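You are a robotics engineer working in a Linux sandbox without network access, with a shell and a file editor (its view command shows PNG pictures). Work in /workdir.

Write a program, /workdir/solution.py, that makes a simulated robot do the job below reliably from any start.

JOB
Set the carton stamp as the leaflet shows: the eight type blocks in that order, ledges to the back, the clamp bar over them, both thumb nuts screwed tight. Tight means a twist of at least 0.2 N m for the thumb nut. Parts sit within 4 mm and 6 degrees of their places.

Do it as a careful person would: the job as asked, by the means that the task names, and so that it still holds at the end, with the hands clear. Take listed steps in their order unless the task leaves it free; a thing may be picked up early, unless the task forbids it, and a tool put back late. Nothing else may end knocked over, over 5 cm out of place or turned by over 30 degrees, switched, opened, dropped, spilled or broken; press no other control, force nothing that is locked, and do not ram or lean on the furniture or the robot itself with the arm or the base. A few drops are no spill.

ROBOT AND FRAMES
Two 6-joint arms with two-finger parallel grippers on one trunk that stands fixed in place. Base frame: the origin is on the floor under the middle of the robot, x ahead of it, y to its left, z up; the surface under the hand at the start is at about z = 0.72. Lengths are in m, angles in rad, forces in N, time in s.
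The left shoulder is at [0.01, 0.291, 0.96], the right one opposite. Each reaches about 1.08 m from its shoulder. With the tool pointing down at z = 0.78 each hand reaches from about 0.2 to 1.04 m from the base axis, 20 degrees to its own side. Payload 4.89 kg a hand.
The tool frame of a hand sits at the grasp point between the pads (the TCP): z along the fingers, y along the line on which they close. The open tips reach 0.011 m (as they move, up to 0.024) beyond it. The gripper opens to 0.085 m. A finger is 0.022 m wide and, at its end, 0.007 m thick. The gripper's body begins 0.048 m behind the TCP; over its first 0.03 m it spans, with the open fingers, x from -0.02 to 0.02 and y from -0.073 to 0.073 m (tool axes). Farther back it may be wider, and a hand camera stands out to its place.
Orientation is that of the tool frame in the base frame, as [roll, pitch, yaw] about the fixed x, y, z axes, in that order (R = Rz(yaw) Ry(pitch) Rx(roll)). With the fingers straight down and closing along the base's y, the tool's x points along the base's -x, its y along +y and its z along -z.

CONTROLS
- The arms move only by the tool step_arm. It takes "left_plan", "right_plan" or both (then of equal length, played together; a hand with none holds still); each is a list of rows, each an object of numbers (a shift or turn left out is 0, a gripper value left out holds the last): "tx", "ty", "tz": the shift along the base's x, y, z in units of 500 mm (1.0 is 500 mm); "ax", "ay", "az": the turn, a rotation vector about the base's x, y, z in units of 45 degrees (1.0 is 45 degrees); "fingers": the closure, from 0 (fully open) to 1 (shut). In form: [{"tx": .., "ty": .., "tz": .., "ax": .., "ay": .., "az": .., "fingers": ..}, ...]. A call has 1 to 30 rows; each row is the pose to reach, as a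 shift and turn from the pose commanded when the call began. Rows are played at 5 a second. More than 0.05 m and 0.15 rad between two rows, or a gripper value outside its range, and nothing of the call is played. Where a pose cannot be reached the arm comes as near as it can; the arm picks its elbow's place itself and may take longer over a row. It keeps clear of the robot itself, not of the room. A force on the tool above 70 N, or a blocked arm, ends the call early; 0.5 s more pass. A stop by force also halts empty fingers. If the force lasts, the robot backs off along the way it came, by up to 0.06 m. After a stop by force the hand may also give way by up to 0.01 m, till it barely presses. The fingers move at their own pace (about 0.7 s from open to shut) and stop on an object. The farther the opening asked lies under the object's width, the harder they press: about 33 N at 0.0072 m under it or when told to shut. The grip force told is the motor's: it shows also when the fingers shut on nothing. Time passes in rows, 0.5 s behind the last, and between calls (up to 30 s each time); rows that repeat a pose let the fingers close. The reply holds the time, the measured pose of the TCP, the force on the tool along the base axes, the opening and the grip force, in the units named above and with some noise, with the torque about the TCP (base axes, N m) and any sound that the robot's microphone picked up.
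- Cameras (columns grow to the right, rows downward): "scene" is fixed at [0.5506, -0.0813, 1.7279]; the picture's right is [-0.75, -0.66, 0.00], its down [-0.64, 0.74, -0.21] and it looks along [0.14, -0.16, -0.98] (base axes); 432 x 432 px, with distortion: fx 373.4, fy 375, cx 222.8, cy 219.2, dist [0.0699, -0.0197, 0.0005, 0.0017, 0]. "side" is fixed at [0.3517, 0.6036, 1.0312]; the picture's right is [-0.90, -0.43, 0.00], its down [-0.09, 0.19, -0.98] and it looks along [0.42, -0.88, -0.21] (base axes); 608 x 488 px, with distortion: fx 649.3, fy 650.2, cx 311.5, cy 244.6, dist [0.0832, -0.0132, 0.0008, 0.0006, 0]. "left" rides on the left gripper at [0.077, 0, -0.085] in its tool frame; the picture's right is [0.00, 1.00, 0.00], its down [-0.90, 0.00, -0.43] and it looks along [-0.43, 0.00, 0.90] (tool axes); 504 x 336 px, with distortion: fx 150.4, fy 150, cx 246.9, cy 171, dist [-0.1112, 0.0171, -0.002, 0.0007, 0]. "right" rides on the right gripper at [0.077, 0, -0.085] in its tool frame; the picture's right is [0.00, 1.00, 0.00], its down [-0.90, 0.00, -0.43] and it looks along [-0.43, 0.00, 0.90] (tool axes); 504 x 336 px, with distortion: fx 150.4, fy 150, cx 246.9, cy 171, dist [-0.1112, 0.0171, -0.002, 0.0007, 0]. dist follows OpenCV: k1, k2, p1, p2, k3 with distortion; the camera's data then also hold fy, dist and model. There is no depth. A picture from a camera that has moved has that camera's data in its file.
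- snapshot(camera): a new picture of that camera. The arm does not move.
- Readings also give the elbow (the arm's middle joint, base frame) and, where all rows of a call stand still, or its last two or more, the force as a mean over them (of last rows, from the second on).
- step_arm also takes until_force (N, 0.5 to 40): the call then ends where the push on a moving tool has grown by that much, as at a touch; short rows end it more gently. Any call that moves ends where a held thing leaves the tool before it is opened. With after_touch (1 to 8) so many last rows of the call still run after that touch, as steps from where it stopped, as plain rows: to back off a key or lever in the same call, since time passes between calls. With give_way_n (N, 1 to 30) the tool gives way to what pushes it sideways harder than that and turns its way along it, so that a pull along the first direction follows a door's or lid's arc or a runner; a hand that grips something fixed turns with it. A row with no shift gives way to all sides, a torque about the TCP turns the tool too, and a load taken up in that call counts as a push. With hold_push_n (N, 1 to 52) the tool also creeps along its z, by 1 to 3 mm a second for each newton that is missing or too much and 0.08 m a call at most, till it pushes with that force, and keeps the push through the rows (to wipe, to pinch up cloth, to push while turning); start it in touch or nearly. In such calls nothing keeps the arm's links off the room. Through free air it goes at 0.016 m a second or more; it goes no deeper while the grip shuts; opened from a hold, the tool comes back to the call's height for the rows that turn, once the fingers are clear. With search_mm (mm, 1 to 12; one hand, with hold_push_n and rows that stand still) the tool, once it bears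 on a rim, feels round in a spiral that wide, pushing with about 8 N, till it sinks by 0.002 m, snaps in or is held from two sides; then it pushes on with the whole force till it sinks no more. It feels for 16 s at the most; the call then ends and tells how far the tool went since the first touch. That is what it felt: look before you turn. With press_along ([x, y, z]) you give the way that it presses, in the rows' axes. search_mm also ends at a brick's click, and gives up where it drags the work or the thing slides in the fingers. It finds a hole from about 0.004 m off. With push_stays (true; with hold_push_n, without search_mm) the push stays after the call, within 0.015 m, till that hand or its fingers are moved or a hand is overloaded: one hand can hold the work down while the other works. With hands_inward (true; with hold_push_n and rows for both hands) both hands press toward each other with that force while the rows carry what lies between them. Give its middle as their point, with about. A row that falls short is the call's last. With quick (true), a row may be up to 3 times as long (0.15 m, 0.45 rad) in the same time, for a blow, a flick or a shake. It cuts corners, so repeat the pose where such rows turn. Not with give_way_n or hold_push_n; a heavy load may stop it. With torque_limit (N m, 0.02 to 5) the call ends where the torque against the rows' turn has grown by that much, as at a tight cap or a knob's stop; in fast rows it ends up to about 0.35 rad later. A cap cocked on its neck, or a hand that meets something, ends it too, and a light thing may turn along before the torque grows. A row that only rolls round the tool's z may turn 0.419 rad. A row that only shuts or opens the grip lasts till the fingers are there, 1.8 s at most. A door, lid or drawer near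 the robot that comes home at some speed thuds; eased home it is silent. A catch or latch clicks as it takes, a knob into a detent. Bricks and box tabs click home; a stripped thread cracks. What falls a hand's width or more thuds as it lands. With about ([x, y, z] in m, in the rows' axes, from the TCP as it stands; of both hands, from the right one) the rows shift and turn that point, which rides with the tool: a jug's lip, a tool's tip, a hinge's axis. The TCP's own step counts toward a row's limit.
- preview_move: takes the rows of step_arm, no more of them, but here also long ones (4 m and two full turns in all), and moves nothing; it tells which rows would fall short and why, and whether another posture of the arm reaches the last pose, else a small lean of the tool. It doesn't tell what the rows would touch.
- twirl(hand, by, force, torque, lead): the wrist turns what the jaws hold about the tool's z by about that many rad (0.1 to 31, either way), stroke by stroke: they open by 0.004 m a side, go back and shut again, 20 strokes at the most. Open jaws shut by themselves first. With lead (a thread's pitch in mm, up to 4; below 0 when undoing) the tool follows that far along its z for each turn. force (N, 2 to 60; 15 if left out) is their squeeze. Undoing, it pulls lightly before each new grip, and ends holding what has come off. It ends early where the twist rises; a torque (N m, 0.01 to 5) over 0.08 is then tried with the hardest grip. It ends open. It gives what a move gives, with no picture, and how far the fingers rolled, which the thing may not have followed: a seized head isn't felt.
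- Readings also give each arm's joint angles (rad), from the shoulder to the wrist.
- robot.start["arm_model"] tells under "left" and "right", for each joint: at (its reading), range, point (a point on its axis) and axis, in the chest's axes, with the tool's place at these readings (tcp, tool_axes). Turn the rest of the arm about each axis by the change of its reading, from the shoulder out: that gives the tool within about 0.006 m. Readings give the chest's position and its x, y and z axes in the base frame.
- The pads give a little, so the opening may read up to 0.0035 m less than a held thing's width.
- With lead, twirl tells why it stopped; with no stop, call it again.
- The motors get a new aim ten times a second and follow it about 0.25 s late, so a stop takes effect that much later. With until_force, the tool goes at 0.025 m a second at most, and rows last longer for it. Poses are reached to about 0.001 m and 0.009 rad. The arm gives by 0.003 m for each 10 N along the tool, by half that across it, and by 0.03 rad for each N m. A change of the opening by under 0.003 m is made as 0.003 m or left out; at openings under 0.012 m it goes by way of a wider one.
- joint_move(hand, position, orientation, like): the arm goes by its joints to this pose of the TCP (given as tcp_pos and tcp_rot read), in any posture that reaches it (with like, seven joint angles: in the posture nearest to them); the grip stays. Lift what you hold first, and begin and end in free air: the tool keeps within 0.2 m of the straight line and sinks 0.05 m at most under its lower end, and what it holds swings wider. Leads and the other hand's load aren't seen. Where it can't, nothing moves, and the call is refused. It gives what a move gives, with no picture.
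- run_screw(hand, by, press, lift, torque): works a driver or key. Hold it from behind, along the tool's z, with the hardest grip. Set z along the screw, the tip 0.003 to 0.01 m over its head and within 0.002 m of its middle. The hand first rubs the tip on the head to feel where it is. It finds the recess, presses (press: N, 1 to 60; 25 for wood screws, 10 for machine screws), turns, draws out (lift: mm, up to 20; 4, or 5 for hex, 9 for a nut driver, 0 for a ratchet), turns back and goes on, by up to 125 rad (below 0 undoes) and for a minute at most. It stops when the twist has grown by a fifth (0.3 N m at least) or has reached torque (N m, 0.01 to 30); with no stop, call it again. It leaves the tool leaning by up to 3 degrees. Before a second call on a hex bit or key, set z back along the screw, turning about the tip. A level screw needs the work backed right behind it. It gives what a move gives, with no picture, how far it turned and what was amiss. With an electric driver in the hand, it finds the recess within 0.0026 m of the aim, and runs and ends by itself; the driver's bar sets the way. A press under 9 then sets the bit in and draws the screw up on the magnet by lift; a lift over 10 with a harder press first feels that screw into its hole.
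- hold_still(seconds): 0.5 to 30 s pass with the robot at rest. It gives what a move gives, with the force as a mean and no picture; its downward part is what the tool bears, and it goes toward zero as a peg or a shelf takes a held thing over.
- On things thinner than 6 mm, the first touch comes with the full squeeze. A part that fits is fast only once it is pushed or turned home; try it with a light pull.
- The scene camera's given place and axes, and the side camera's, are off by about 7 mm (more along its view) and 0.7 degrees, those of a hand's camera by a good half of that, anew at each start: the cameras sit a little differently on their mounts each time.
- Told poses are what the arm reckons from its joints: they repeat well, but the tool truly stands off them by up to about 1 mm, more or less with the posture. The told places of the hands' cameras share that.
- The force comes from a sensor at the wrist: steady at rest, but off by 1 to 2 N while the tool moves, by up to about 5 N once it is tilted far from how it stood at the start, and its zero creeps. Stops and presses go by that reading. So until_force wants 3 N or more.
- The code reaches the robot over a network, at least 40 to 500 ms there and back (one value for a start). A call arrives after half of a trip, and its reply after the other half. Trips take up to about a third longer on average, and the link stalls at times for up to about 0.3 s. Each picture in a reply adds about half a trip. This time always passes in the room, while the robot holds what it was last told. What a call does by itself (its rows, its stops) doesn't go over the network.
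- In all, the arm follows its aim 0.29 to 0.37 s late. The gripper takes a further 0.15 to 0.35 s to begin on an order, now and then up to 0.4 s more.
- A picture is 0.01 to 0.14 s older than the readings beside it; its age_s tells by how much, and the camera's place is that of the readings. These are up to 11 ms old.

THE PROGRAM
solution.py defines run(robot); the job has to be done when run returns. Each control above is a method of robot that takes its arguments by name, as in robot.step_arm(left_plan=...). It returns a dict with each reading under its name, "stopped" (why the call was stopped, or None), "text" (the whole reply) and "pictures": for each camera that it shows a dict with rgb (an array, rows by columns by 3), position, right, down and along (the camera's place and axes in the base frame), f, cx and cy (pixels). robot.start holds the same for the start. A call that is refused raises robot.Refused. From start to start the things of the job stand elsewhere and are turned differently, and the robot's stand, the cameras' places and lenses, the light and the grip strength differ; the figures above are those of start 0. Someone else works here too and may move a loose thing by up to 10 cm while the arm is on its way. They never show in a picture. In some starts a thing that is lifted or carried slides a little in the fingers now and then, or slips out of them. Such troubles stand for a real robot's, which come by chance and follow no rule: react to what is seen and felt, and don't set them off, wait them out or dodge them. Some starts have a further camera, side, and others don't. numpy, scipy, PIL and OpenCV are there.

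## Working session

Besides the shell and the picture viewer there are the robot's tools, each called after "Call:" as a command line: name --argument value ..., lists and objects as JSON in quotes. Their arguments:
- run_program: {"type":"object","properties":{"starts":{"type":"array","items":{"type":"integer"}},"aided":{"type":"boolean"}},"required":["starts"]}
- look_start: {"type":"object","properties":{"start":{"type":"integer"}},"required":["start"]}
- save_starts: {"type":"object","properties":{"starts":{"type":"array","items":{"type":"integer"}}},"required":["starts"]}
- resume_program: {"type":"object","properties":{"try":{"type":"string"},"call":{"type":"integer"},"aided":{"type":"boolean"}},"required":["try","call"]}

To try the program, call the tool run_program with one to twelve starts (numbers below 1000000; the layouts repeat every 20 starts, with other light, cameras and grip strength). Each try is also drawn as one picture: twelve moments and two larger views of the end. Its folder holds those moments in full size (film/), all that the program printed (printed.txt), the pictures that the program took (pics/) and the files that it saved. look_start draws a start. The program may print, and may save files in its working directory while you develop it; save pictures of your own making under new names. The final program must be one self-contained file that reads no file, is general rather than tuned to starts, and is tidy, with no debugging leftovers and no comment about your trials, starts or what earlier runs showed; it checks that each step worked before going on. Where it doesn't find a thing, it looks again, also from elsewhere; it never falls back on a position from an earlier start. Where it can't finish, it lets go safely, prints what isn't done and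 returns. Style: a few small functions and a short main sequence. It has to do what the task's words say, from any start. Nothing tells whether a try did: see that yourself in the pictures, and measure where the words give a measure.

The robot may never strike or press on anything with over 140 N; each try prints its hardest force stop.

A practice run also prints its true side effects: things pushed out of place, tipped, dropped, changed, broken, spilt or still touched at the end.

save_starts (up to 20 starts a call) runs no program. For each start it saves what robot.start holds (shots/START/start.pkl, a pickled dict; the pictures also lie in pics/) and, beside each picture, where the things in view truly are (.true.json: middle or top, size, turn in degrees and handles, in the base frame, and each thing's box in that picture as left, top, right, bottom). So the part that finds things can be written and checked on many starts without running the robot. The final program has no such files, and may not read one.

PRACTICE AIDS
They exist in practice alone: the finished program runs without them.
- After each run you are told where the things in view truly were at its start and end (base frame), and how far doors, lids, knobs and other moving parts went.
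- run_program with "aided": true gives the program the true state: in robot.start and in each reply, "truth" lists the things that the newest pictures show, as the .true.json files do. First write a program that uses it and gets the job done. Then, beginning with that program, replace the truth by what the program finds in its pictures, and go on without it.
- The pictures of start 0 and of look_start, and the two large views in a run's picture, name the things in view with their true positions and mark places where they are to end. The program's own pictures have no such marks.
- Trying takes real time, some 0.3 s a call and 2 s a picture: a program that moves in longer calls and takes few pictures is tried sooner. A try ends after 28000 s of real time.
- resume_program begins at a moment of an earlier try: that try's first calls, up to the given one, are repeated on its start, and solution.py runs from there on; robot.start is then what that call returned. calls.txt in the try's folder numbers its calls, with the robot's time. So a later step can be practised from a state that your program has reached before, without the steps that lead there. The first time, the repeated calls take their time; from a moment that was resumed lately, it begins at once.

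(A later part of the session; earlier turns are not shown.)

```bash
cd /workdir && cat src/d_job.py
```

```text
# ---------------------------------------------------------------- the job

KINDS = ((list(TYPE), len(TYPE)), (["bar"], 1), (["nut"], 2))

# Views as (the camera's x, y, z, the hand's turn and its tilt in degrees); those of the stamp for the right hand.
BOARD_VIEWS = [(30, 700, 290, 0, 0), (0, 600, 380, 0, 10), (-200, 650, 350, 0, 10), (180, 650, 350, 0, 10)]
STAMP_VIEWS = [(0, -60, 240, 0, 0), (50, -50, 135, 0, 0), (0, -100, 135, 0, 25), (100, -10, 135, 80, 0),
               (140, -40, 135, 80, 25), (-30, 0, 135, -100, 0), (60, 0, 160, -100, -20)]
CLOSE_VIEWS = [(-110, -10, 140, 0, 0), (0, -100, 135, 0, 15), (110, -10, 140, 0, 0), (0, 70, 155, 0, -15)]


def viewpoint(x, y, z, turn, tilt):
    return frame((x, y, z), (0, 0, np.radians(turn))) @ frame(turn=(np.radians(tilt), 0, 0)) @ DOWN @ FROM_CAMERA


def credible(reading):
    return reading.colour > 0.2 and reading.colour + reading.edges > 0.85


class Part:
    """A part that was seen, with a reading for each name that it might have."""

    def __init__(self, readings):
        self.readings, self.seat = readings, None
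        self.name = max(readings, key=lambda name: readings[name].score)

    @property
    def pose(self):
        return self.readings[self.name].pose

    def sits_in(self, seat, raised=0):
        """Whether it is in that seat, or at most so far above it."""
        miss = self.pose[:3, 3] - seat[:3, 3]
        turn = min(norm(turn_of(inv(seat) @ likenesses(self.name, self.pose)), axis=1))
        return norm(miss[:2]) < 3 and -2.5 < miss[2] < 2.5 + raised and turn < (0.25 if self.name == "nut" else 0.07)


class Job:
    def __init__(self, robot):
        self.arms, self.parts, self.surveys = [Arm(robot, "left"), Arm(robot, "right")], [], 0

    def scene(self, without=None):
        """The fixtures and the known parts as (box, material)."""
        return FIXTURES + [(part.pose @ solid, material) for part in self.parts if part is not without
                           for solid, material in zip(SHAPES[part.name].boxes, [SHAPES[part.name].material] * 2 + [RED])]

    def solids(self, without=None):
        return [solid for solid, _ in self.scene(without)]

    def use(self, arm):
        """Get the other arm out of this one's way."""
        self.arms[arm is self.arms[0]].park()
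        return arm

    def arm_for(self, place):
        """The arm nearer to the place; in doubt the one that is already out."""
        def effort(arm):
            stretch = arm.posture(frame(place) @ DOWN)[0]
            return stretch + 3 * max(stretch - 740, 0) + 120 * (arm.pose[2, 3] > 220)

        return self.use(min(self.arms, key=effort))

    def look_from(self, arm, poses):
        views = []
        for pose in poses:
            arm.travel(pose, 85)
            views.append(arm.look())
        return views

    # ------------------------------------------------------------ finding things

    def find_stamp(self):
        """Find the stamp roughly, then exactly with each hand's camera."""
        unknown, scout = self.arms[0].base, self.arms[0]
        for view in BOARD_VIEWS:
            self.use(scout).base = unknown
            stamp = find_board(self.look_from(scout, [viewpoint(*view)])[0])
            if stamp is not None and all(self.measure_stamp(arm, stamp) for arm in self.arms):
                return
        raise Failure("the stamp was not found")

    def measure_stamp(self, arm, stamp):
        self.use(arm).base, arm.mount, poses = inv(stamp), np.eye(4), []
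        for x, y, z, turn, tilt in STAMP_VIEWS:
            nearer = frame(np.outer(range(20), (-5 * arm.side, -10, 0))) @ viewpoint(-arm.side * x, y, z, -arm.side * turn, tilt)
            poses += list(nearer[np.isfinite(awkwardness(arm, nearer, SOLIDS))][:1])
        views = self.look_from(arm, poses)
        return len(views) > 3 and (calibrate(arm, views) > 0.65 or calibrate(arm, views) > 0.5)

    def survey(self):
        """Look over the table for all loose parts, each time from other places."""
        wide, views = self.surveys % 2, []
        self.surveys += 1
        for arm in sorted(self.arms, key=lambda arm: arm.pose[2, 3]):
            poses = []
            for row, y in enumerate(range(90 + 40 * wide, -280, -95)):
                for x in range(55 - 45 * wide, 380, 120)[::(-1) ** row]:
                    turns = np.array([viewpoint(-arm.side * x, y, 150, arm.side * turn, 0) for turn in (30 * wide, 60, 100)])
                    poses += list(turns[np.isfinite(awkwardness(arm, turns, SOLIDS))][:1])
            views += self.look_from(self.use(arm), poses)
        self.parts = [part for part in self.parts if part.seat is not None]
        self.discover(views)

    def discover(self, views):
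        """Add the parts that the views show and that are still missing."""
        for view in views:
            view.weigh(self.scene())
        for names, count in KINDS:
            def known():
                return [part for part in self.parts if part.name in names]

            for spot in spots(views, SHAPES[names[0]].material) if len(known()) < count else []:
                if len(known()) == count or clearance(spot[None], self.solids()[len(SOLIDS):])[0] < 3:
                    continue
                near = [view for view in views if sample(view, inv(view.pose), np.float32([[*spot, 1]]).T, 0)[1].all()]
                near.sort(key=lambda view: norm(view.pose[:3, 3] - spot))
                if len(near) > 1:
                    part = Part(recognise(names, frame(spot), near[:6], self.solids()))
                    apart = clearance(part.pose[None, :3, 3], self.solids())[0] > -3.5
                    self.parts += [part] * bool(apart and credible(part.readings[part.name]))
        self.name_blocks()

    def name_blocks(self):
        """Give the blocks the different names that fit them best."""
        blocks = [part for part in self.parts if part.name in TYPE]
        scores = np.reshape([part.readings[name].score for part in blocks for name in TYPE], (-1, len(TYPE)))
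        for block, name in zip(*linear_sum_assignment(-scores)):
            blocks[block].name = list(TYPE)[name]

    def look_around(self, place):
        arm = self.arm_for(place)
        rounds = frame((*place[:2], 0)) @ yaw(np.radians(range(0, 360, 30)))[:, None] @ [viewpoint(*v) for v in CLOSE_VIEWS]
        able = np.isfinite(awkwardness(arm, rounds, [up(10) @ solid for solid in self.solids()]))
        rolls = arm.posture(rounds)[1]
        best = (3 * able.sum(1) - abs(rolls - arm.posture(arm.pose)[1]).mean(1) - np.ptp(rolls, axis=1)).argmax()
        return self.look_from(arm, rounds[best][able[best]])

    def inspect(self, part):
        """Look closely at where the part should be; if it is gone, at what else lies about there."""
        views = self.look_around(part.pose[:3, 3])
        self.parts.remove(part)
        for view in views:
            view.weigh(self.scene())
        if len(views) > 1:
            seen = Part(recognise(list(part.readings), part.pose, views, self.solids()))
            if credible(seen.readings[seen.name]):
                self.parts.append(seen)
                self.name_blocks()
                return seen
            self.discover(views)
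        raise Retry("it is not where it was")

    def find(self, name, seat):
        """The loose part of that name that is nearest to the seat, freshly measured."""
        def candidates():
            return [part for part in self.parts if part.name == name and part.seat is None]

        if not candidates():
            self.survey()
        if not candidates():
            raise Retry("it is not to be seen")
        part = self.inspect(min(candidates(), key=lambda part: norm((part.pose - seat)[:3, 3])))
        if part.name != name:
            raise Retry("that was another block")
        if part.pose[2, 2] > 0.7 and part.readings[name].score < max(r.score for r in part.readings.values()) - 10:
            self.survey()
            raise Retry("the block shows another sign")
        return part

    # ------------------------------------------------------------ moving things

    def entry(self, part, seat):
        """Where the part is lowered in: a block a little to the right of the row so far."""
        if part.name not in TYPE:
            return seat
        half = TYPE[part.name][0] / 2
        left = max([seat[0, 3] - half] + [block.pose[0, 3] + TYPE[block.name][0] / 2 for block in self.parts
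                                          if block.name in TYPE and block.seat is not None and block.seat[0, 3] < seat[0, 3]])
        return frame((min(left + half + 3, (left + POCKET_END) / 2), *seat[1:3, 3]))

    def easiest(self, part, holds, goals, costs):
        plans = [plan_move(arm, part.name, part.pose, hold, goals, costs, self.solids(part))
                 for arm in self.arms for hold in holds]
        return min(filter(None, plans), key=lambda plan: plan.cost + 0.4 * (plan.arm.pose[2, 3] > 220), default=None)

    def plan_setting(self, part, seat):
        """A plan that brings the part right to its seat, if it stands ready for that."""
        if part.pose[2, 2] > (0.7 if part.name == "bar" else 0.99):
            goals = likenesses(part.name, self.entry(part, seat))
            return self.easiest(part, [setting_grips(part.name)], goals, np.zeros(len(goals)))

    def plan_resting(self, part):
        """A plan that lays the part down in a free place, as upright as one grip allows."""
        if part.name == "bar":
            places, axes = [(x, y, -27) for x in range(-40, 121, 20) for y in (-85, -105, -125, 85)], (1,)
        else:
            places = [(x, *row) for x in range(-240, 241, 30) for row in ((-108, -27), (-220, -39))]
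            axes = (1, 2) if part.name == "nut" else (0, 1, 2)
        outline, others = SHAPES[part.name].edges[0], self.solids(part)[2:]
        room = {place: clearance(outline + place + (0, 0, 12), others).min() for place in places}
        for place in sorted(places, key=lambda place: 0.1 * abs(place[0]) - min(room[place], 60))[:3]:
            holds = [grips(part.name, axis) for axis in axes]
            plan = room[place] > 5 and self.easiest(part, holds, *resting_poses(part.name, place))
            if plan:
                return plan

    def pick(self, part, plan):
        """Take the part, after a last look at it; tells from where it was taken."""
        arm, shape = self.use(plan.arm), SHAPES[part.name]
        arm.travel(plan.take @ up(-35), plan.opening)
        view = arm.look()
        view.weigh(self.scene(part))
        level = np.sqrt(1.01 - part.pose[2, :3] ** 2)
        seen = track(shape, part.pose, view, self.solids(part), np.r_[level, 0.005, 0.005, 0.005])
        moved = (seen.pose - part.pose)[:3, 3] * (1, 1, 0)
        if seen.colour < 0.05 or norm(moved) > 4:
            raise Retry("it has moved")
        take = frame(moved) @ plan.take
        arm.play([take @ up(-28)])
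        if arm.feel((take - arm.pose)[:3, 3], 3) and norm((take - arm.pose)[:3, 3]) > 2:
            raise Retry("the fingers met something on the way")
        arm.grip(0)
        if abs(arm.opening - plan.width) > 5:
            arm.grip(plan.opening)
            arm.shift(-30 * take[:3, 2])
            raise Retry("the grip missed")
        return take

    def hover(self, part, plan, height):
        """Hold the part over its goal and see how it sits in the hand; gives the tool's pose for the goal."""
        arm, shape = plan.arm, SHAPES[part.name]
        arm.travel(up(height) @ plan.goal @ plan.grip)
        view = arm.look()
        follow_stamp(view, self.solids(part) + list(arm.pose @ inv(plan.grip) @ shape.boxes))
        view.weigh(self.scene(part))
        closing = abs(plan.grip[:3, 1])
        seen = track(shape, arm.pose @ inv(plan.grip), view, [], np.r_[2 - 1.6 * closing, 0.005 + 0.06 * closing])
        if not arm.holding or abs(arm.opening - plan.width) > 2.5:
            raise Retry("it is not properly in the hand")
        return plan.goal @ inv(seen.pose) @ arm.pose

    def lay_down(self, arm, tool):
        """Lower what is held until it rests, let go and draw back."""
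        arm.play(arm.line(arm.pose, up(9) @ tool, 10))
        arm.feel((0, 0, -13), 1)
        arm.grip(min(arm.opening + 10, 85))
        arm.shift(-30 * tool[:3, 2])

    def insert(self, arm, part, tool, seat):
        """Lower the part into its seat, trying a little aside wherever it lands on an edge."""
        name = part.name
        if not np.isfinite(awkwardness(arm, up(3) @ tool[None], self.solids(part), round(arm.opening), round(arm.opening))):
            raise Retry("it has slid too far in the fingers")
        height, home = {"bar": (25, 4), "nut": (15, 8.5)}.get(name, (32, 3.5))
        for x, y, turn in NUDGES.get(name, NUDGES["block"]):
            arm.settle(frame((x, y, height)) @ tool @ yaw(turn))
            arm.feel((0, 0, -height - 3))
            height = arm.pose[2, 3] - tool[2, 3]
            if height < home:
                break
            height += 4
            arm.shift((0, 0, 4))
        else:
            raise Retry("it would not go in")
        if name in TYPE:
            arm.shift((0, 0, 1.2))
            arm.shift((seat[0, 3] - self.entry(part, seat)[0, 3] - x - 0.5, 0, 0), 2.5)
        arm.grip(arm.opening + 9)
        arm.shift((0, 0, 30))

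    def move(self, part, plan, seat=None):
        """Carry out a plan, into the seat if one is given. If that fails, the part is put back."""
        arm, take = plan.arm, self.pick(part, plan)
        expected = plan.goal
        try:
            tool = self.hover(part, plan, 36 if part.name in TYPE else 28)
            if seat is None:
                self.lay_down(arm, tool)
            else:
                self.insert(arm, part, tool, seat)
                expected = seat
        except Retry:
            expected = part.pose if arm.holding else frame((*arm.pose[:2, 3], -15))
            if arm.holding:
                arm.travel(up(30) @ take)
                self.lay_down(arm, take)
            raise
        finally:
            part.readings = {name: reading._replace(pose=expected) for name, reading in part.readings.items()}

    def install(self, name, seat):
        """Look, move the part on, and look again, until it is seen in its seat."""
        for _ in range(16):
            try:
                part = self.find(name, seat)
                if part.sits_in(seat, raised=6.5 * (name == "nut")):
                    part.seat = seat
                    return part
                plan = self.plan_setting(part, seat)
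                if plan:
                    self.move(part, plan, seat)
                    continue
                loose = [other for other in self.parts if other.seat is None]
                for other in sorted(loose, key=lambda other: norm((other.pose - part.pose)[:3, 3]))[:3]:
                    plan = self.plan_resting(other)
                    if plan:
                        self.move(other, plan)
                        break
            except Retry as trouble:
                print(f"{name}: {trouble}; looking again")
        raise Failure(f"the part '{name}' could not be put in its place")

    # ------------------------------------------------------------ the nuts

    def reach_nut(self, seat, height, roll):
        """Put the open fingers round a nut that is so high above its seat, with the wrist rolled that far."""
        arm = self.use(min(self.arms, key=lambda arm: arm.posture(seat @ DOWN)[0]))
        tool = up(height) @ seat @ setting_grips("nut")[1][0]
        tool = tool @ yaw(roll - arm.posture(tool)[1])
        arm.travel(up(20) @ tool, 38)
        arm.settle(up(20) @ tool)
        arm.feel((0, 0, -20), 3)
        return arm, tool

    def run_down(self, nut):
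        """Turn a nut down its thread (1 mm a turn) in long strokes until it meets the bar."""
        height = max(nut.pose[2, 3] - nut.seat[2, 3], 0)
        arm, tool = self.reach_nut(nut.seat, height, -2.7)
        angles = np.linspace(0, 5.4, 15)
        for turned in np.arange(12) * 5.4:
            stroke = [up(-min((turned + angle) / (2 * np.pi), height)) @ tool @ yaw(angle) for angle in angles]
            arm.grip(0)
            stopped = arm.play(stroke[1:], torque_limit=0.13)
            arm.grip(38)
            if stopped:
                return
            arm.play([stroke[-1] @ yaw(-angle) for angle in angles[1:]])

    def tighten(self, seat):
        arm, _ = self.reach_nut(seat, 0, -1.5)
        for torque in (0.28, 0.28, 0.25, 0.22):
            stopped = arm.call("twirl", hand=arm.name, by=4, force=60, torque=torque, lead=1)
            if "torque asked" in (stopped or ""):
                return
        raise Failure("a thumb nut does not get tight")

    def withdraw(self):
        for arm in self.arms:
            if arm.holding:
                arm.feel((0, 0, -40 - arm.pose[2, 3]), 3)
                arm.grip(min(arm.opening + 10, 85))
            arm.park()


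NUDGES = {
    "block": [(0, 0, 0), (0, 0.6, 0), (0, -0.6, 0), (0.9, 0, 0), (-0.9, 0, 0), (0, 1.2, 0), (0, -1.2, 0)]
             + [(x, y, 0) for x in (1.2, -1.2) for y in (0.6, -0.6)],
    "bar": [(0, 0, 0)] + [(x, y, t) for t in (0, 0.004, -0.004) for x, y in ((0, 0), *circle(0.7, corners=6))][1:],
    "nut": [(0, 0, 0)] + [(x, y, 0) for r in (1.2, 2.4) for x, y in circle(r, corners=6)],
}


def run(robot):
    job = Job(robot)
    try:
        job.find_stamp()
        for name, slot in SLOTS.items():
            job.install(name, slot)
        job.install("bar", BAR_SEAT)
        for seat in NUT_SEATS:
            job.run_down(job.install("nut", seat))
        for seat in NUT_SEATS[::-1]:
            job.tighten(seat)
        print("The stamp is set.")
    except (Failure, Retry) as failure:
        print(f"Not finished: {failure}")
    job.withdraw()
```

```bash
cd /workdir && cat src/z_dev.py; cat tools/off.py; cat tools/t7.py; cat tools/cam.py; ls tools runs
```

```text
# ================= DEV ONLY
import pickle as _pk, time as _tm, traceback as _tb
_LOG = []; _PICS = []; _EV = []; _ST = {}
np.set_printoptions(precision=2, suppress=True, linewidth=200)
def _p(T): return '[%.1f %.1f %.1f|t%.1f y%.1f]' % (*T[:3, 3], np.degrees(np.arccos(np.clip(T[2, 2], -1, 1))), np.degrees(np.arctan2(T[1, 0], T[0, 0])))
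def _d(A, B): M = inv(A) @ B; return '(%.1f %.1f %.1f|%.1f %.1f %.1f)' % (*M[:3, 3], *np.degrees(turn_of(M)))
def _log(*a): _LOG.append('c%d p%d t%.0f ' % (_ST.get('n', 0), len(_PICS), _ST.get('t', 0)) + ' '.join(map(str, a)))
class _Robot:
    def __init__(s, r): s.r = r; s.start = r.start; s.Refused = r.Refused
    def __getattr__(s, k):
        def f(**kw):
            o = getattr(s.r, k)(**kw); _ST['n'] = _ST.get('n', 0) + 1; _ST['t'] = o.get('t', _ST.get('t', 0))
            if k == 'snapshot': _ST['truth'] = o.get('truth')
            if o.get('stopped') and 'as much as was asked' not in o['stopped']: _log('STOP', k, o['stopped'][:110])
            if k == 'twirl': _log('twirl', kw['torque'], o.get('fingers rolled'), o.get('strokes'))
            for l in o.get('text', '').split('\n'):
                if any(w in l.lower() for w in ('sound', 'heard', 'thud', 'crack', 'short')): _log('TEXT', l[:160])
            return o
        return f
def _wrap(owner, name, after):
    f = owner[name] if isinstance(owner, dict) else getattr(owner, name)
    def g(*a, **k):
        t = _tm.time(); o = f(*a, **k); _ST['T' + name] = _ST.get('T' + name, 0) + _tm.time() - t; after(o, *a, **k); return o
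    owner.__setitem__(name, g) if isinstance(owner, dict) else setattr(owner, name, g)
def _view(o, v, arm, picture, tool, opening):
    p = dict(picture); p['rgb'] = cv2.imencode('.png', np.array(p['rgb']))[1]; v.id = len(_PICS); _PICS.append(dict(hand=arm.name, picture=p, tool=tool, opening=opening, truth=_ST.get('truth')))
def _weigh(o, v, scene): v.scene = scene
def _vs(views): return [(v.id, {k: getattr(v.arm, k) for k in ('base', 'mount', 'white', 'board_hue')}, v.scene) for v in views]
def _rec(o, names, guess, views, solids):
    n = sorted(o, key=lambda n: -o[n].score); r = o[n[0]]; _EV.append(('recognise', names, guess, _vs(views), solids, {k: tuple(v) for k, v in o.items()}))
    _log('e%d rec' % (len(_EV) - 1), n[0], _p(r.pose), 'v%d q%.2f e%.2f' % (len(views), r.colour, r.edges), '%s-%.0f' % (n[1], r.score - o[n[1]].score) if len(n) > 1 else '')
def _track(o, shape, pose, view, solids, doubt):
    name = [k for k in SHAPES if SHAPES[k] is shape][0]; _EV.append(('track', name, pose, _vs([view]), solids, doubt, tuple(o)))
    _log('e%d track' % (len(_EV) - 1), name, _d(pose, o.pose), 'q%.2f e%.2f w%.1f' % (o.colour, o.edges, view.arm.opening))
_wrap(View, '__init__', _view); _wrap(View, 'weigh', _weigh); _wrap(globals(), 'recognise', _rec); _wrap(globals(), 'track', _track)
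_wrap(globals(), 'calibrate', lambda o, arm, v: _log('cal', arm.name, round(o, 2), _p(inv(arm.base)), arm.mount[:3, 3]))
_wrap(Arm, 'feel', lambda o, arm, off, *a: _log('feel', _p(arm.pose), 'touch' if o else 'free', arm.read('wrist_force'), arm.read('wrist_torque')))
_wrap(Arm, 'settle', lambda o, arm, pose: (norm((inv(pose) @ arm.pose)[:2, 3]) > .2 or norm(turn_of(inv(pose) @ arm.pose)) > .002) and _log('settle-miss', _d(pose, arm.pose)))
_wrap(Job, 'easiest', lambda o, job, part, holds, *a: _log('plan', part.name, *(('%.1f' % o.cost, o.arm.name, _p(o.take), 'w%.0f/%.0f' % (o.width, o.opening), 'goal', _p(o.goal)) if o else ['none'])))
_wrap(Job, 'survey', lambda o, job: _log('survey', [p.name for p in job.parts if p.seat is None]))
_fs = follow_stamp
def follow_stamp(view, solids):
    b = view.arm.base; _fs(view, solids); _log('follow', view.arm.name, _d(np.eye(4), b @ inv(view.arm.base)))
_print = print
def print(*a): _log('PRINT', *a); _print(*a)
_run = run
def run(robot):
    t = _tm.time()
    try: _run(_Robot(robot))
    except Exception: _log(_tb.format_exc()); _print(_tb.format_exc()[-700:])
    _log('time %.0f' % (_tm.time() - t), {k: round(v) for k, v in _ST.items() if k[0] == 'T'})
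    open('log.txt', 'w').write('\n'.join(_LOG) + '\n'); _pk.dump((_PICS, _EV), open('dump.pkl', 'wb'))
import sys,time,pickle; sys.path.insert(0,'/workdir/tools')
from cam import grid, save
for _f in ('a_geometry','b_vision','c_motion','d_job'): exec(compile(open(f'/workdir/src/{_f}.py').read(),f'/workdir/src/{_f}.py','exec'))
cv2.setNumThreads(1); np.set_printoptions(precision=2,suppress=True,linewidth=170)
S9=[0,2,3,5,7,9,10,11,14,15,17,18]
class FA:
    def __init__(s): s.base=np.eye(4); s.mount=np.eye(4)
def mkview(arm,p):
    r=p['read']; h=p['cam']
    v=View(arm,p,frame(1000*np.array(r[h+'_tcp_pos']),Rotation.from_euler('xyz',r[h+'_tcp_rot']).as_rotvec()),1000*r[h+'_gripper_width']); v.tag=p['tag']; v.truth=p.get('truth'); v.hand=h; return v
def draw(v,shape,pose,im=None,k=3,c=None,r=40):
    tc=inv(v.pose)@pose
    if c is None: c=np.vstack(project(v,tc,np.array([[0,0,0,1.]]).T)[:2])[:,0]
    A=np.array([[k,0,-(c[0]-r)*k],[0,k,-(c[1]-r)*k]],float)
    im=cv2.warpAffine(v.image if im is None else im,A,(2*r*k,2*r*k),flags=cv2.INTER_CUBIC).clip(0,255).astype(np.uint8)
    if shape is not None:
        pts,found,_,good,_=find_edges(v,shape,tc,inv(v.told@v.arm.mount)@v.fingers,1.5); pts=pts[:,good]
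        for q in np.vstack(project(v,tc,pts)[:2]).T: cv2.circle(im,tuple(((q-c+r)*k).round().astype(int).tolist()),1,(0,255,255),-1)
    return im
def kind_of(n):
    if 'nut' in n: return 'nut'
    if 'bar' in n: return 'bar'
    if 'type block' in n: return n.split()[1].upper() if 'letter' in n else n[:-11]
def load9(s):
    P=pickle.load(open(f'/workdir/runs/009_start{s}/pics.pkl','rb')); A=pickle.load(open('/workdir/tools/arms9.pkl','rb'))
    arms={h:FA() for h in('left','right')}
    for h in arms: arms[h].__dict__.update(A[s,h])
    V=[mkview(arms[p['cam']],p) for p in P]
    S=np.array([t for p in P for t in p['truth'] if t['name']=='stamp block'][0]['centre'])*1000
    TR={}
    for p in P[3:]:
        for t in p['truth']:
            k=kind_of(t['name'])
            if k:
                c=np.array(t['centre'])*1000; c=np.array([S[1]-c[1],c[0]-S[0],c[2]-759])
                if k=='nut': k=next((q for q in TR if q[:3]=='nut' and norm(TR[q][0]-c)<15),'nut%d'%len(TR))
                TR[k]=(c,t['yaw'],t['tilt'])
    return V,TR
CEN={'nut':(0,0,0),'bar':(0,0,-2.5)}
def err(k,pose,tr):
    k='nut' if k[:3]=='nut' else k
    d=apply(pose,np.array([CEN.get(k,(0,4,1.25))],float))[0]-tr[0]
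    tilt=np.degrees(np.arccos(np.clip(pose[2,2],-1,1))); yaw=np.degrees(np.arctan2(pose[1,0],pose[0,0]))-90
    per=180 if k=='bar' else 360
    return d,tilt-tr[2],0 if k=='nut' or tr[2]>60 else (yaw-tr[1]+per/2)%per-per/2
def _p(T): return '[%.1f %.1f %.1f|t%.1f y%.1f]' % (*T[:3, 3], np.degrees(np.arccos(np.clip(T[2, 2], -1, 1))), np.degrees(np.arctan2(T[1, 0], T[0, 0])))
def _d(A, B): M = inv(A) @ B; return '(%.1f %.1f %.1f|%.1f %.1f %.1f)' % (*M[:3, 3], *np.degrees(turn_of(M)))
class Run:
    def __init__(s,n): s.P,s.E=pickle.load(open(f'/workdir/runs/{n}/dump.pkl','rb'))
    def raw(s,i): return cv2.imdecode(s.P[i]['picture']['rgb'],1)
    def view(s,i,arm,scene=None):
        p=s.P[i]; a=FA(); a.__dict__.update(arm); a.name=p['hand']; v=View(a,dict(p['picture'],rgb=s.raw(i)),p['tool'],p['opening']); v.tool=a.base@p['tool']; v.truth=p['truth']; v.id=i; v.scene=scene; v.opening=p['opening']
        if scene is not None: v.weigh(scene)
        return v
    def views(s,e): return [s.view(*q) for q in s.E[e][3]]
    def show(s,e,k=3,r=45):
        E=s.E[e]
        if E[0]=='track': n,pose=E[1],E[6][0]
        else: n=max(E[5],key=lambda n:E[5][n][1]); pose=E[5][n][0]
        return [draw(v,SHAPES[n],pose,k=k,r=r) for v in s.views(e)]
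def true_c(v,name,near):
    if not v.truth: return None
    S=[t for t in v.truth if t['name']=='stamp block']; C=[np.array(t['centre'])*1000 for t in v.truth if kind_of(t['name'])==name]
    if not S or not C: return None
    S=np.array(S[0]['centre'])*1000
    return min([np.array([S[1]-c[1],c[0]-S[0],c[2]-759]) for c in C],key=lambda c:norm(c-near))
def terr(v,name,pose):
    c=true_c(v,name,pose[:3,3]); return None if c is None else (apply(pose,np.array([CEN.get(name,(0,4,1.25))],float))[0]-c).round(1)
exec(open('/workdir/tools/off.py').read())
for n in sys.argv[1:]:
    R=Run(n); k=0
    for i,E in enumerate(R.E):
        if E[0]=='track' and (E[5].max()>1.5 or E[1]=='bar') and i<66:
            V=R.views(i); t=time.time(); r=track(SHAPES[E[1]],E[2],V,E[4],E[5])
            print(i,V[0].arm.name[0],E[1],_d(E[2],r.pose),'q%.2f e%.2f'%r[2:],terr(V[-1],E[1],r.pose),round(time.time()-t,1))
import numpy as np, cv2, pickle, json, glob
def project(p,X):
    X=np.asarray(X,float)-np.asarray(p['position'])
    z=X@np.asarray(p['along']); x=X@np.asarray(p['right'])/z; y=X@np.asarray(p['down'])/z
    k1,k2,p1,p2,k3=p['dist']; r2=x*x+y*y; g=1+k1*r2+k2*r2*r2+k3*r2**3
    xd=x*g+2*p1*x*y+p2*(r2+2*x*x); yd=y*g+p1*(r2+2*y*y)+2*p2*x*y
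    return np.stack([p['f']*xd+p['cx'],p['fy']*yd+p['cy']],-1)
def plane(p,o,u,v,w,h,res):
    a,b=np.meshgrid(np.arange(int(w/res))*res,np.arange(int(h/res))*res)
    X=np.asarray(o)+a[...,None]*np.asarray(u)+b[...,None]*np.asarray(v)
    q=project(p,X).astype(np.float32)
    return cv2.remap(p['rgb'],q[...,0],q[...,1],cv2.INTER_CUBIC)
def start(s): return pickle.load(open(f'/workdir/shots/{s}/start.pkl','rb'))
def truth(s):
    th={}
    for f in sorted(glob.glob(f'/workdir/shots/{s}/pics/*.true.json')):
        for t in json.load(open(f))['things']: th[(t['name'],tuple(t['centre']))]=t
    return list(th.values())
def grid(ims,n):
    h=max(i.shape[0] for i in ims); w=max(i.shape[1] for i in ims)
    ims=[np.pad(i,((0,h-i.shape[0]),(0,w-i.shape[1]),(0,0))) for i in ims]
    while len(ims)%n: ims.append(np.zeros_like(ims[0]))
    return np.vstack([np.hstack(ims[i:i+n]) for i in range(0,len(ims),n)])
def save(n,im): cv2.imwrite('/workdir/view/'+n+'.png',np.ascontiguousarray(im[...,::-1]))
runs:
002_start1
003_start1
004_start1
005_start1
006_start1
007_start1
008_start1
009_start0
009_start10
009_start11
009_start14
009_start15
009_start17
009_start18
009_start2
009_start3
009_start5
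009_start7
009_start9
010_start1
010_start14
011_start1
012_start1

tools:
arms9.pkl
build.sh
cal1.pkl
cal9.py
cam.py
dev0.py
dev1.py
fit0.py
off.py
poses1.pkl
summ.py
t1.py
t2.py
t3.py
t4.py
t5.py
t6.py
t7.py
```

```bash
cd /workdir && head -c 9000 runs/010_start1/log.txt; echo; cat solution.py | head -60; head -c 3000 runs/012_start1/printed.txt
```

```text
c17 p8 t29 cal left 0.8 [775.9 -66.8 759.1|t0.1 y-90.1] [-1.31 -0.64  1.65]
c32 p15 t60 cal right 0.81 [776.9 -67.5 760.0|t0.1 y-90.0] [ 3.5   0.69 -1.73]
c81 p39 t139 e0 rec F [-207.7 -45.6 -13.5|t0.0 y56.2] v6 q0.70 e0.78 R-122
c81 p39 t139 e1 rec L [-271.5 13.4 -13.5|t0.0 y128.1] v6 q0.76 e0.79 I-201
c81 p39 t139 e2 rec A [223.5 -45.3 -13.5|t0.0 y20.1] v6 q0.85 e0.80 R-304
c81 p39 t139 e3 rec I [243.6 -135.3 -13.5|t0.0 y20.2] v6 q0.81 e0.88 L-336
c81 p39 t139 e4 rec R [158.4 -90.4 -13.5|t0.0 y6.4] v6 q0.82 e0.86 F-203
c81 p39 t139 e5 rec wine glass [15.5 -141.3 -13.5|t0.0 y108.5] v6 q0.81 e0.73 A-374
c81 p39 t139 e6 rec arrows [-90.9 -124.5 -13.5|t0.0 y148.0] v6 q0.61 e0.73 wine glass-208
c81 p39 t139 e7 rec G [-222.7 -178.4 -25.5|t0.0 y-126.5] v6 q0.77 e0.77 R-206
c81 p39 t139 e8 rec bar [0.1 109.3 -16.0|t0.0 y-180.0] v6 q0.90 e0.89 
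c81 p39 t139 e9 rec nut [-214.5 4.7 -21.0|t0.0 y-97.1] v6 q0.91 e0.86 
c81 p39 t139 e10 rec nut [247.7 32.8 -21.0|t0.0 y61.8] v6 q0.71 e0.80 
c81 p39 t139 survey ['F', 'L', 'A', 'I', 'R', 'wine glass', 'arrows', 'G', 'bar', 'nut', 'nut']
c89 p43 t167 e11 rec arrows [-90.6 -124.5 -13.5|t0.0 y148.0] v4 q0.63 e0.73 wine glass-234
c89 p43 t167 plan arrows 5.0 left [-90.6 -124.5 7.7|t180.0 y-32.0] w28/41 goal [-70.2 -22.1 6.5|t0.0 y0.0]
c91 p44 t172 e12 track arrows (0.5 -0.2 0.0|-0.0 -0.0 0.1) q0.74 e0.83 w41.0
c93 p44 t176 feel [-91.0 -124.2 6.8|t179.9 y-31.8] free [ 0.7 -0.3  0.6] [0.06 0.13 0.  ]
c96 p45 t184 follow left (0.7 0.3 0.0|0.0 -0.0 0.0)
c96 p45 t184 e13 track arrows (-1.5 1.2 -0.3|0.0 1.4 0.0) q0.82 e0.86 w28.1
c99 p45 t188 settle-miss (-0.7 -0.1 -0.4|-0.1 0.2 0.1)
c100 p45 t194 feel [-68.9 -23.2 27.7|t178.8 y179.9] free [ 0.5 -0.3  4. ] [0.13 0.23 0.  ]
c112 p49 t211 e14 rec arrows [-73.5 -22.1 6.5|t0.0 y-0.0] v4 q0.67 e0.70 wine glass-250
c120 p53 t225 e15 rec L [-272.4 13.8 -13.5|t0.0 y128.1] v4 q0.76 e0.78 I-280
c120 p53 t225 plan L 5.3 left [-274.8 16.9 7.7|t180.0 y-51.9] w28/41 goal [-47.2 -22.1 6.5|t0.0 y0.0]
c122 p54 t233 e16 track L (-0.6 0.1 0.0|-0.0 0.0 0.0) q0.84 e0.79 w41.0
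c124 p54 t237 feel [-275.2 16.1 7.4|t179.8 y-51.9] free [ 1.1 -0.3  0. ] [0.04 0.16 0.01]
c127 p55 t244 follow left (-0.5 0.1 -0.0|0.0 -0.0 0.0)
c127 p55 t244 e17 track L (-1.4 0.8 -0.6|-0.0 1.3 0.0) q0.85 e0.85 w28.1
c130 p55 t249 settle-miss (-0.1 0.1 -0.2|-0.1 -0.1 -0.1)
c131 p55 t254 feel [-42.6 -22.9 28.2|t178.6 y-179.9] touch [ 0.8 -0.3  1.1] [0.04 0.11 0.  ]
c143 p59 t272 e18 rec L [-49.7 -21.8 6.5|t0.0 y0.4] v4 q0.63 e0.76 I-162
c152 p63 t292 e19 rec I [243.7 -135.4 -13.5|t0.0 y19.7] v4 q0.79 e0.92 L-276
c152 p63 t292 plan I 4.6 right [249.8 -133.2 7.7|t180.0 y19.7] w28/41 goal [-31.2 -22.1 6.5|t0.0 y0.0]
c154 p64 t297 e20 track I (-0.1 0.4 0.0|-0.0 -0.2 -0.0) q0.83 e0.95 w40.7
c156 p64 t301 feel [249.6 -132.5 7.8|t179.7 y19.8] free [-0.1 -0.5  0.4] [ 0.08 -0.05 -0.02]
c159 p65 t307 follow right (0.0 0.3 0.0|-0.0 -0.0 -0.1)
c159 p65 t307 e21 track I (0.7 -0.1 2.9|-0.0 0.8 -0.0) q0.20 e0.80 w28.1
c162 p65 t312 settle-miss (-0.2 -0.2 -0.2|-0.1 0.0 -0.1)
c163 p65 t316 feel [-25.9 -22.7 34.2|t179.2 y0.1] touch [-0.6 -0.2  0.4] [ 0.06 -0.01  0.  ]
c167 p65 t321 settle-miss (-0.1 0.2 0.2|-0.3 0.1 -0.1)
c168 p65 t323 feel [-25.9 -21.6 35.5|t179.1 y0.1] touch [ 0.  -0.6  0.5] [ 0.11 -0.03 -0.01]
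c172 p65 t328 settle-miss (-0.9 0.2 -0.4|-0.0 0.0 0.2)
c173 p65 t330 feel [-26.2 -22.8 27.7|t179.2 y-0.2] touch [-0.2 -0.3  0.7] [ 0.05 -0.06 -0.02]
c185 p69 t347 e22 rec I [-35.1 -21.7 6.5|t0.0 y0.6] v4 q0.65 e0.76 L-169
c194 p73 t366 e23 rec G [-222.8 -178.6 -25.5|t0.0 y-126.2] v4 q0.72 e0.82 R-231
c194 p73 t366 plan G 7.6 left [-224.0 -180.2 -4.3|t180.0 y-126.2] w28/35 goal [-14.2 -22.1 6.5|t0.0 y0.0]
c196 p74 t371 e24 track G (0.2 0.0 0.0|0.0 -0.1 -0.1) q0.80 e0.83 w34.9
c198 p74 t374 feel [-224.0 -180.3 -4.8|t179.7 y-126.1] free [ 1.5 -0.5  0.4] [0.07 0.24 0.  ]
c201 p75 t382 follow left (0.0 -0.2 0.0|-0.0 -0.0 -0.2)
c201 p75 t382 e25 track G (-1.6 0.5 -1.1|0.0 -1.4 0.0) q0.45 e0.78 w28.1
c204 p75 t386 settle-miss (-0.5 0.3 -0.0|0.2 0.2 0.3)
c205 p75 t392 feel [-10.4 -22.9 27.6|t178.7 y-0.4] free [0.7 0.7 3.6] [-0.04  0.31  0.01]
c217 p79 t408 e26 rec G [-16.2 -22.0 6.5|t0.0 y-0.6] v4 q0.74 e0.81 R-225
c226 p83 t427 e27 rec A [223.7 -45.1 -13.5|t0.0 y20.1] v4 q0.85 e0.90 R-371
c226 p83 t427 plan A 4.8 right [224.6 -44.8 7.7|t180.0 y20.1] w28/41 goal [9.8 -22.1 6.5|t0.0 y0.0]
c228 p84 t433 e28 track A (-0.3 0.4 0.0|0.1 -0.2 0.0) q0.89 e0.88 w40.7
c230 p84 t437 feel [224.6 -44.1 7.0|t179.6 y20.0] free [-0.1 -0.7  0.2] [ 0.09 -0.03 -0.03]
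c233 p85 t442 follow right (-0.8 0.3 0.0|0.0 0.0 -0.1)
c233 p85 t442 e29 track A (0.5 0.2 3.1|-0.1 1.1 -0.2) q0.43 e0.83 w28.1
c236 p85 t446 settle-miss (-0.3 0.0 0.1|-0.1 -0.0 0.1)
c237 p85 t451 feel [9.6 -22.6 33.5|t178.9 y0.0] touch [-0.1 -0.3 -0.6] [ 0.   -0.04 -0.04]
c241 p85 t455 settle-miss (-0.3 -0.2 -0.1|0.3 -0.1 -0.0)
c242 p85 t457 feel [9.5 -21.5 34.8|t179.0 y0.2] touch [-0.1 -1.1  0.5] [ 0.13 -0.03 -0.03]
c246 p85 t462 settle-miss (-0.2 -0.9 0.5|0.1 0.2 -0.0)
c247 p85 t464 feel [9.7 -21.9 35.2|t178.7 y0.2] touch [ 0.1 -0.6  0.6] [ 0.07 -0.04 -0.04]
c251 p85 t469 settle-miss (-0.4 0.5 -0.0|0.3 -0.2 -0.0)
c252 p85 t472 feel [10.5 -23.2 27.4|t179.0 y0.2] touch [ 0.1 -0.3  0.3] [ 0.06  0.05 -0.03]
c264 p89 t489 e30 rec A [8.5 -22.1 6.5|t0.0 y0.8] v4 q0.77 e0.83 wine glass-250
c272 p93 t502 e31 rec R [159.8 -90.3 -13.5|t0.0 y6.2] v4 q0.82 e0.84 F-254
c272 p93 t502 plan R 4.6 right [162.3 -90.0 7.7|t180.0 y-173.8] w28/41 goal [34.0 -22.1 6.5|t0.0 y0.0]
c274 p94 t510 e32 track R (0.2 0.6 0.0|-0.0 -0.1 0.0) q0.88 e0.83 w41.8
c276 p94 t514 feel [162.6 -89.3 7.6|t179.8 y-173.9] free [ 0.3 -1.1  0.2] [ 0.14  0.03 -0.01]
c279 p95 t518 follow right (-0.0 0.6 -0.0|-0.0 0.0 0.3)
c279 p95 t518 e33 track R (0.0 1.4 -0.1|-0.0 1.4 -0.1) q0.90 e0.93 w28.1
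c282 p95 t523 settle-miss (-0.2 -0.4 -0.3|0.1 0.2 0.3)
c283 p95 t528 feel [36.1 -23.8 27.6|t178.8 y179.8] touch [ 0.1 -0.7  0.6] [ 0.09 -0.02 -0.04]
c295 p99 t545 e34 rec R [29.5 -22.2 6.5|t0.0 y-0.4] v4 q0.75 e0.81 F-212
c304 p103 t564 e35 rec F [-207.7 -45.8 -13.5|t0.0 y56.6] v4 q0.71 e0.75 R-100
c304 p103 t564 plan F 5.2 left [-206.1 -43.3 7.7|t180.0 y56.6] w28/41 goal [53.0 -22.1 6.5|t0.0 y0.0]
c307 p104 t574 e36 track F (-0.1 0.1 -0.0|-0.1 -0.0 -0.0) q0.75 e0.88 w41.8
c309 p104 t578 feel [-205.9 -43.5 8.2|t179.9 y56.2] free [ 1.1 -0.7 -0.1] [0.1  0.18 0.01]
c312 p105 t584 follow left (0.1 0.8 -0.0|0.0 -0.0 0.1)
c312 p105 t584 e37 track F (2.0 0.4 4.9|0.1 1.1 0.1) q0.26 e0.73 w28.1
c315 p105 t588 settle-miss (-0.0 0.2 0.2|0.1 -0.1 0.1)
c316 p105 t592 feel [53.5 -22.9 29.0|t179.0 y-0.2] touch [ 0.2 -0.3  0.7] [0.05 0.16 0.  ]
c320 p105 t597 settle-miss (0.2 0.7 0.6|-0.3 -0.4 0.1)
c321 p105 t599 feel [54.5 -22.5 28.8|t179.2 y-0.2] touch [-3.1 -0.6  1.7] [0.19 0.3  0.04]
c325 p105 t604 settle-miss (0.5 -0.7 0.2|-0.3 -0.1 -0.1)
c326 p105 t606 feel [54.0 -22.5 29.0|t178.9 y-0.0] touch [ 0.1 -0.6  0.7] [0.1  0.21 0.01]
c330 p105 t611 settle-miss (0.2 0.0 -0.5|0.0 -0.2 0.2)
c331 p105 t612 feel [54.6 -22.8 29.0|t179.1 y-0.4] touch [ 0.  -0.9 -0.4] [0.08 0.2  0.  ]
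c335 p105 t617 settle-miss (-0.1 0.0 1.8|-0.2 0.0 0.1)
c336 p105 t619 feel [53.1 -22.3 28.9|t178.8 y-0.2] touch [-0.4 -1.1  0. ] [0.12 0.2  0.02]
c340 p105 t624 settle-miss (0.2 0.4 -0.2|-0.0 0.2 0.1)
c341 p105 t625 feel [53.8 -21.8 28.9|t178.7 y-0.2] touch [-5.4 -1.9  0.8] [0.11 0.41 0.04]
c345 p105 t630 settle-miss (0.3 0.3 0.0|-0.2 -0.1 0.1)
c346 p105 t632 feel [53.7 -23.4 29.1|t179.0 y-0.2] touch [ 2.2 -0.6  0.7] [ 0.1   0.12 -0.01]
c350 p105 t637 settle-miss (-0.2 -0.1 0.5|-0.0 0.2 -0.0)
c351 p105 t638 feel [54.7 -22.0 29.0|t178.7 y-0.1] touch [ 1.  -1.1  1. ] [ 0.13  0.18 -0.02]
c355 p105 t643 settle-miss (0.3 -0.1 -0.7|0.0 -0.1 -0.0)
c356 p105 t645 feel [55.2 -22.5 28.9|t179.0 y-0.1] touch [ 1.6 -0.5  0.4] [ 0.05  0.2  -0.03]
c360 p105 t650 settle-miss (-0.1 0.2 -0.4|0.3 0.2 -0.2)
c361 p105 t652 feel [52.7 -22.2 28.8|t178.9 y0.1] touch [ 0.9 -1.6  0. ] [ 0.03  0.16 -0.02]
c365 p105 t657 settle-miss (0.1 -0.2 -0.1|-0.3 -0.2 0.1)
c366 p105 t659 feel [52.9 -22.9 29.1|t179.2 y-0.1] touch [ 1.2 -2.2  0.5] [ 0.09  0.15 -0.01]
c370 p105 t668 feel [-206.9 -43.0 8.3|t179.8 y56.8] touch [ 1.1 -1.2  0.6] [ 0.16  0.19 -0.02]
c372 p105 t671 PRINT F: it would not go in; looking again
c380 p109 t683 e38 rec F [-209.4 -44.8 -13.5|t0.0 y56.1] v4 q0.69 e0.74 R-130
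c380 p109 t683 plan F 5.2 left [-207.7 -42.3 7.7|t180.0 y56.1] w28/41 goal [53.0 -22.1 6.5|t0.0 y0.0]
c382 p110 t688 e39 track F (-0.5 0.2 -0.0|-0.0 -0.0 0.0) q0.76 e0.82 w41.0
c384 p110 t692 feel [-207.8 -42.5 7.9|t179.7 y56.4] free [ 1.  -1.2 -0.4] [ 0.16  0.17 -0.02]
c387 p111 t698 follow left (-0.2 0.1 0.0|0.0 -0.0 -0.1)
c387 p111 t698 e40 track F (3.3 -0.2 3.8|-0.3 -5.7 0.1) q0.33 e0.64 w28.1
c390 p111 t702 settle-miss (-0.1 -0.2 -0.9|0.1 0.2 -0.0)
c391 p111 t704 feel [54.5 -21.6 56.8|t174.5 y-0.1] touch [ 1.4 -1.3  0.5] [0.11 0.2  0.  ]
c395 p111 t708 settle-miss (0.2 -0.1 0.1|0.1 -0.0 -0.0)
c396 p111 t710 feel [54.6 -21.
"""Set the carton stamp: eight type blocks, the clamp bar over their ledges, two thumb nuts.

Lengths are in mm and angles in rad. A pose is a 4x4 matrix in the stamp's frame: origin in the
middle of its top, x to the right, y to the back, z up. A box is the matrix that maps the cube
[-1, 1]^3 onto it. Each arm finds that frame with its own camera.
"""
from collections import namedtuple
from functools import lru_cache
from itertools import product

import cv2
import numpy as np
from numpy.linalg import inv, norm
from scipy.optimize import linear_sum_assignment
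from scipy.spatial.transform import Rotation

RANDOM = np.random.default_rng(0)
WOOD, RED, BRASS, STEEL, BOARD, TABLE, OTHER = range(7)


class Failure(Exception):
    """The job cannot be finished."""


class Retry(Exception):
    """A step did not work: look again and have another go."""


# ---------------------------------------------------------------- geometry

def frame(shift=(0, 0, 0), turn=(0, 0, 0)):
    """Pose, or poses, from a shift and a rotation vector."""
    shift, turn = np.broadcast_arrays(np.array(shift, float), np.array(turn, float))
    pose = np.tile(np.eye(4), shift.shape[:-1] + (1, 1))
    pose[..., :3, :3], pose[..., :3, 3] = Rotation.from_rotvec(turn.copy()).as_matrix(), shift
    return pose


def up(height):
    return frame((0, 0, height))


def yaw(angles):
    return frame(turn=np.multiply.outer(angles, (0, 0, 1)))


def turn_of(pose):
    return Rotation.from_matrix(pose[..., :3, :3]).as_rotvec()


def apply(pose, points):
    return points @ np.swapaxes(pose[..., :3, :3], -1, -2) + pose[..., None, :3, 3]


def unit(vectors):
    return vectors / (norm(vectors, axis=-1, keepdims=True) + 1e-12)


def box(x, y, z):
    low, high = np.array([x, y, z], float).T
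```

View /workdir/start0/pics/000_side.png

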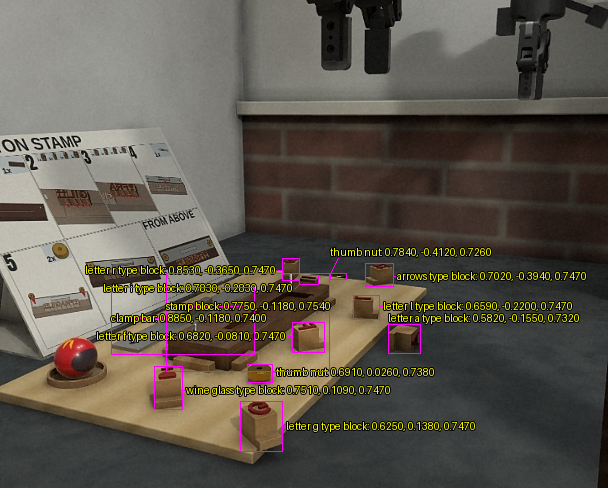

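```bash
cd /workdir && export OMP_NUM_THREADS=1 OPENBLAS_NUM_THREADS=1; python tools/t7.py 010_start1 010_start14
```

```text
13 l arrows (-1.7 1.1 0.1|-0.1 0.9 0.2) q0.83 e0.88 [-0.   0.2 -0.2] 0.1
17 l L (-1.3 1.0 -0.8|-0.0 1.5 0.1) q0.86 e0.89 [ 1.2 -0.9 -0.5] 0.1
21 r I (1.3 0.0 5.8|0.3 -7.6 -0.3) q0.23 e0.82 [ 0.4 -2.1  5. ] 0.1
25 l G (-2.1 0.6 -1.9|0.1 -2.3 -0.0) q0.45 e0.84 [-1.7 -1.  -2. ] 0.1
29 r A (-1.2 0.6 0.5|-0.0 -0.2 0.0) q0.38 e0.88 [-0.8 -0.9  0.1] 0.1
33 r R (0.0 1.5 -0.1|-0.1 1.6 -0.3) q0.89 e0.95 [-0.2 -1.2 -0. ] 0.1
37 l F (1.1 0.2 3.5|-0.0 0.4 0.1) q0.26 e0.75 [ 1.7 -1.6  3.9] 0.1
40 l F (-1.6 0.6 -0.2|-0.0 -0.8 0.1) q0.22 e0.74 [-1.1 -0.9  0.2] 0.1
43 l F (-0.8 0.8 0.8|-0.0 -0.4 0.1) q0.20 e0.63 [-1.1 -0.4  0.8] 0.1
46 l F (0.9 0.1 4.8|0.0 1.4 -0.0) q0.27 e0.68 [ 1.2 -1.3  4.8] 0.1
49 l F (-0.7 0.9 0.0|-0.1 -0.7 0.1) q0.24 e0.72 [-0.7 -0.2  0.5] 0.1
53 r wine glass (-2.0 1.1 0.2|-0.2 0.6 0.0) q0.95 e0.78 [-0.6  0.1  0.8] 0.1
56 r bar (0.1 -0.4 0.0|0.0 -0.0 -0.1) q0.99 e0.88 [-0.7 -0.4  0.5] 0.1
57 r bar (-2.3 0.3 1.5|-0.1 0.1 -0.1) q0.97 e0.78 [-0.8  0.2  1.1] 0.1
59 r bar (-0.1 -0.2 0.0|-0.0 0.0 0.1) q0.99 e0.89 [-0.6  0.6  0.5] 0.1
60 r bar (-1.7 0.6 1.5|-0.1 0.6 -0.1) q0.98 e0.76 [-0.7 -0.   1.4] 0.1
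62 r bar (-0.0 -1.6 -0.0|0.2 0.1 0.4) q1.00 e0.81 [ 0.9 -0.8 -6.6] 0.1
64 r bar (-7.9 2.7 0.2|-0.3 0.2 -0.0) q1.00 e0.82 [ 1.9  1.6 -7.6] 0.1
13 r arrows (-0.1 0.7 0.2|-0.1 -0.1 -0.0) q0.87 e0.87 [-0.2 -0.3 -0.2] 0.1
17 l L (-0.2 0.2 -1.6|-0.0 -2.3 0.0) q0.79 e0.71 [ 0.1 -1.8 -1.2] 0.1
20 l L (0.8 0.1 -0.1|0.0 0.4 -0.0) q0.85 e0.93 [ 0.5 -0.1 -0.4] 0.1
24 r I (-0.1 -0.8 -2.8|0.1 0.0 -0.1) q0.69 e0.84 [ 0.4 -1.8 -2.1] 0.1
27 r I (-2.3 0.7 -1.3|-0.1 -1.2 0.0) q0.18 e0.84 [-2.8 -0.7 -2. ] 0.0
30 r I (-1.2 -0.1 -0.7|0.0 -1.3 -0.0) q0.68 e0.83 [ 0.7 -7.5 -0.6] 0.1
33 r I (-1.1 0.3 -0.5|-0.0 -0.1 -0.0) q0.14 e0.88 [-2.9 -0.4 -1.1] 0.0
37 l G (-0.8 0.4 0.6|0.0 0.5 0.0) q0.82 e0.83 [-0.1  0.1  0.5] 0.1
43 r A (0.4 -0.4 1.4|0.1 -1.8 0.0) q0.63 e0.90 [-1.  -0.8  0.5] 0.1
46 r A (-0.7 0.4 0.1|-0.0 1.0 -0.1) q0.93 e0.97 [-0.7 -0.6 -1.2] 0.1
52 l R (0.1 -0.8 3.6|-0.0 0.3 -0.1) q0.26 e0.71 [ 1.3 -1.1  3.2] 0.1
55 l R (-0.3 -0.4 2.1|-0.1 -0.4 -0.1) q0.35 e0.62 [ 0.2 -0.8  2.8] 0.1
58 l R (-0.2 -0.7 3.9|0.0 0.4 -0.1) q0.26 e0.72 [ 1.6 -1.3  3.7] 0.1
61 l R (-1.4 -0.3 1.7|-0.0 -0.2 -0.0) q0.24 e0.63 [-0.1 -0.9  1.2] 0.1
64 l R (-0.4 -0.5 1.4|-0.0 2.6 -0.1) q0.27 e0.62 [ 2.6 -0.5  3.7] 0.1
```

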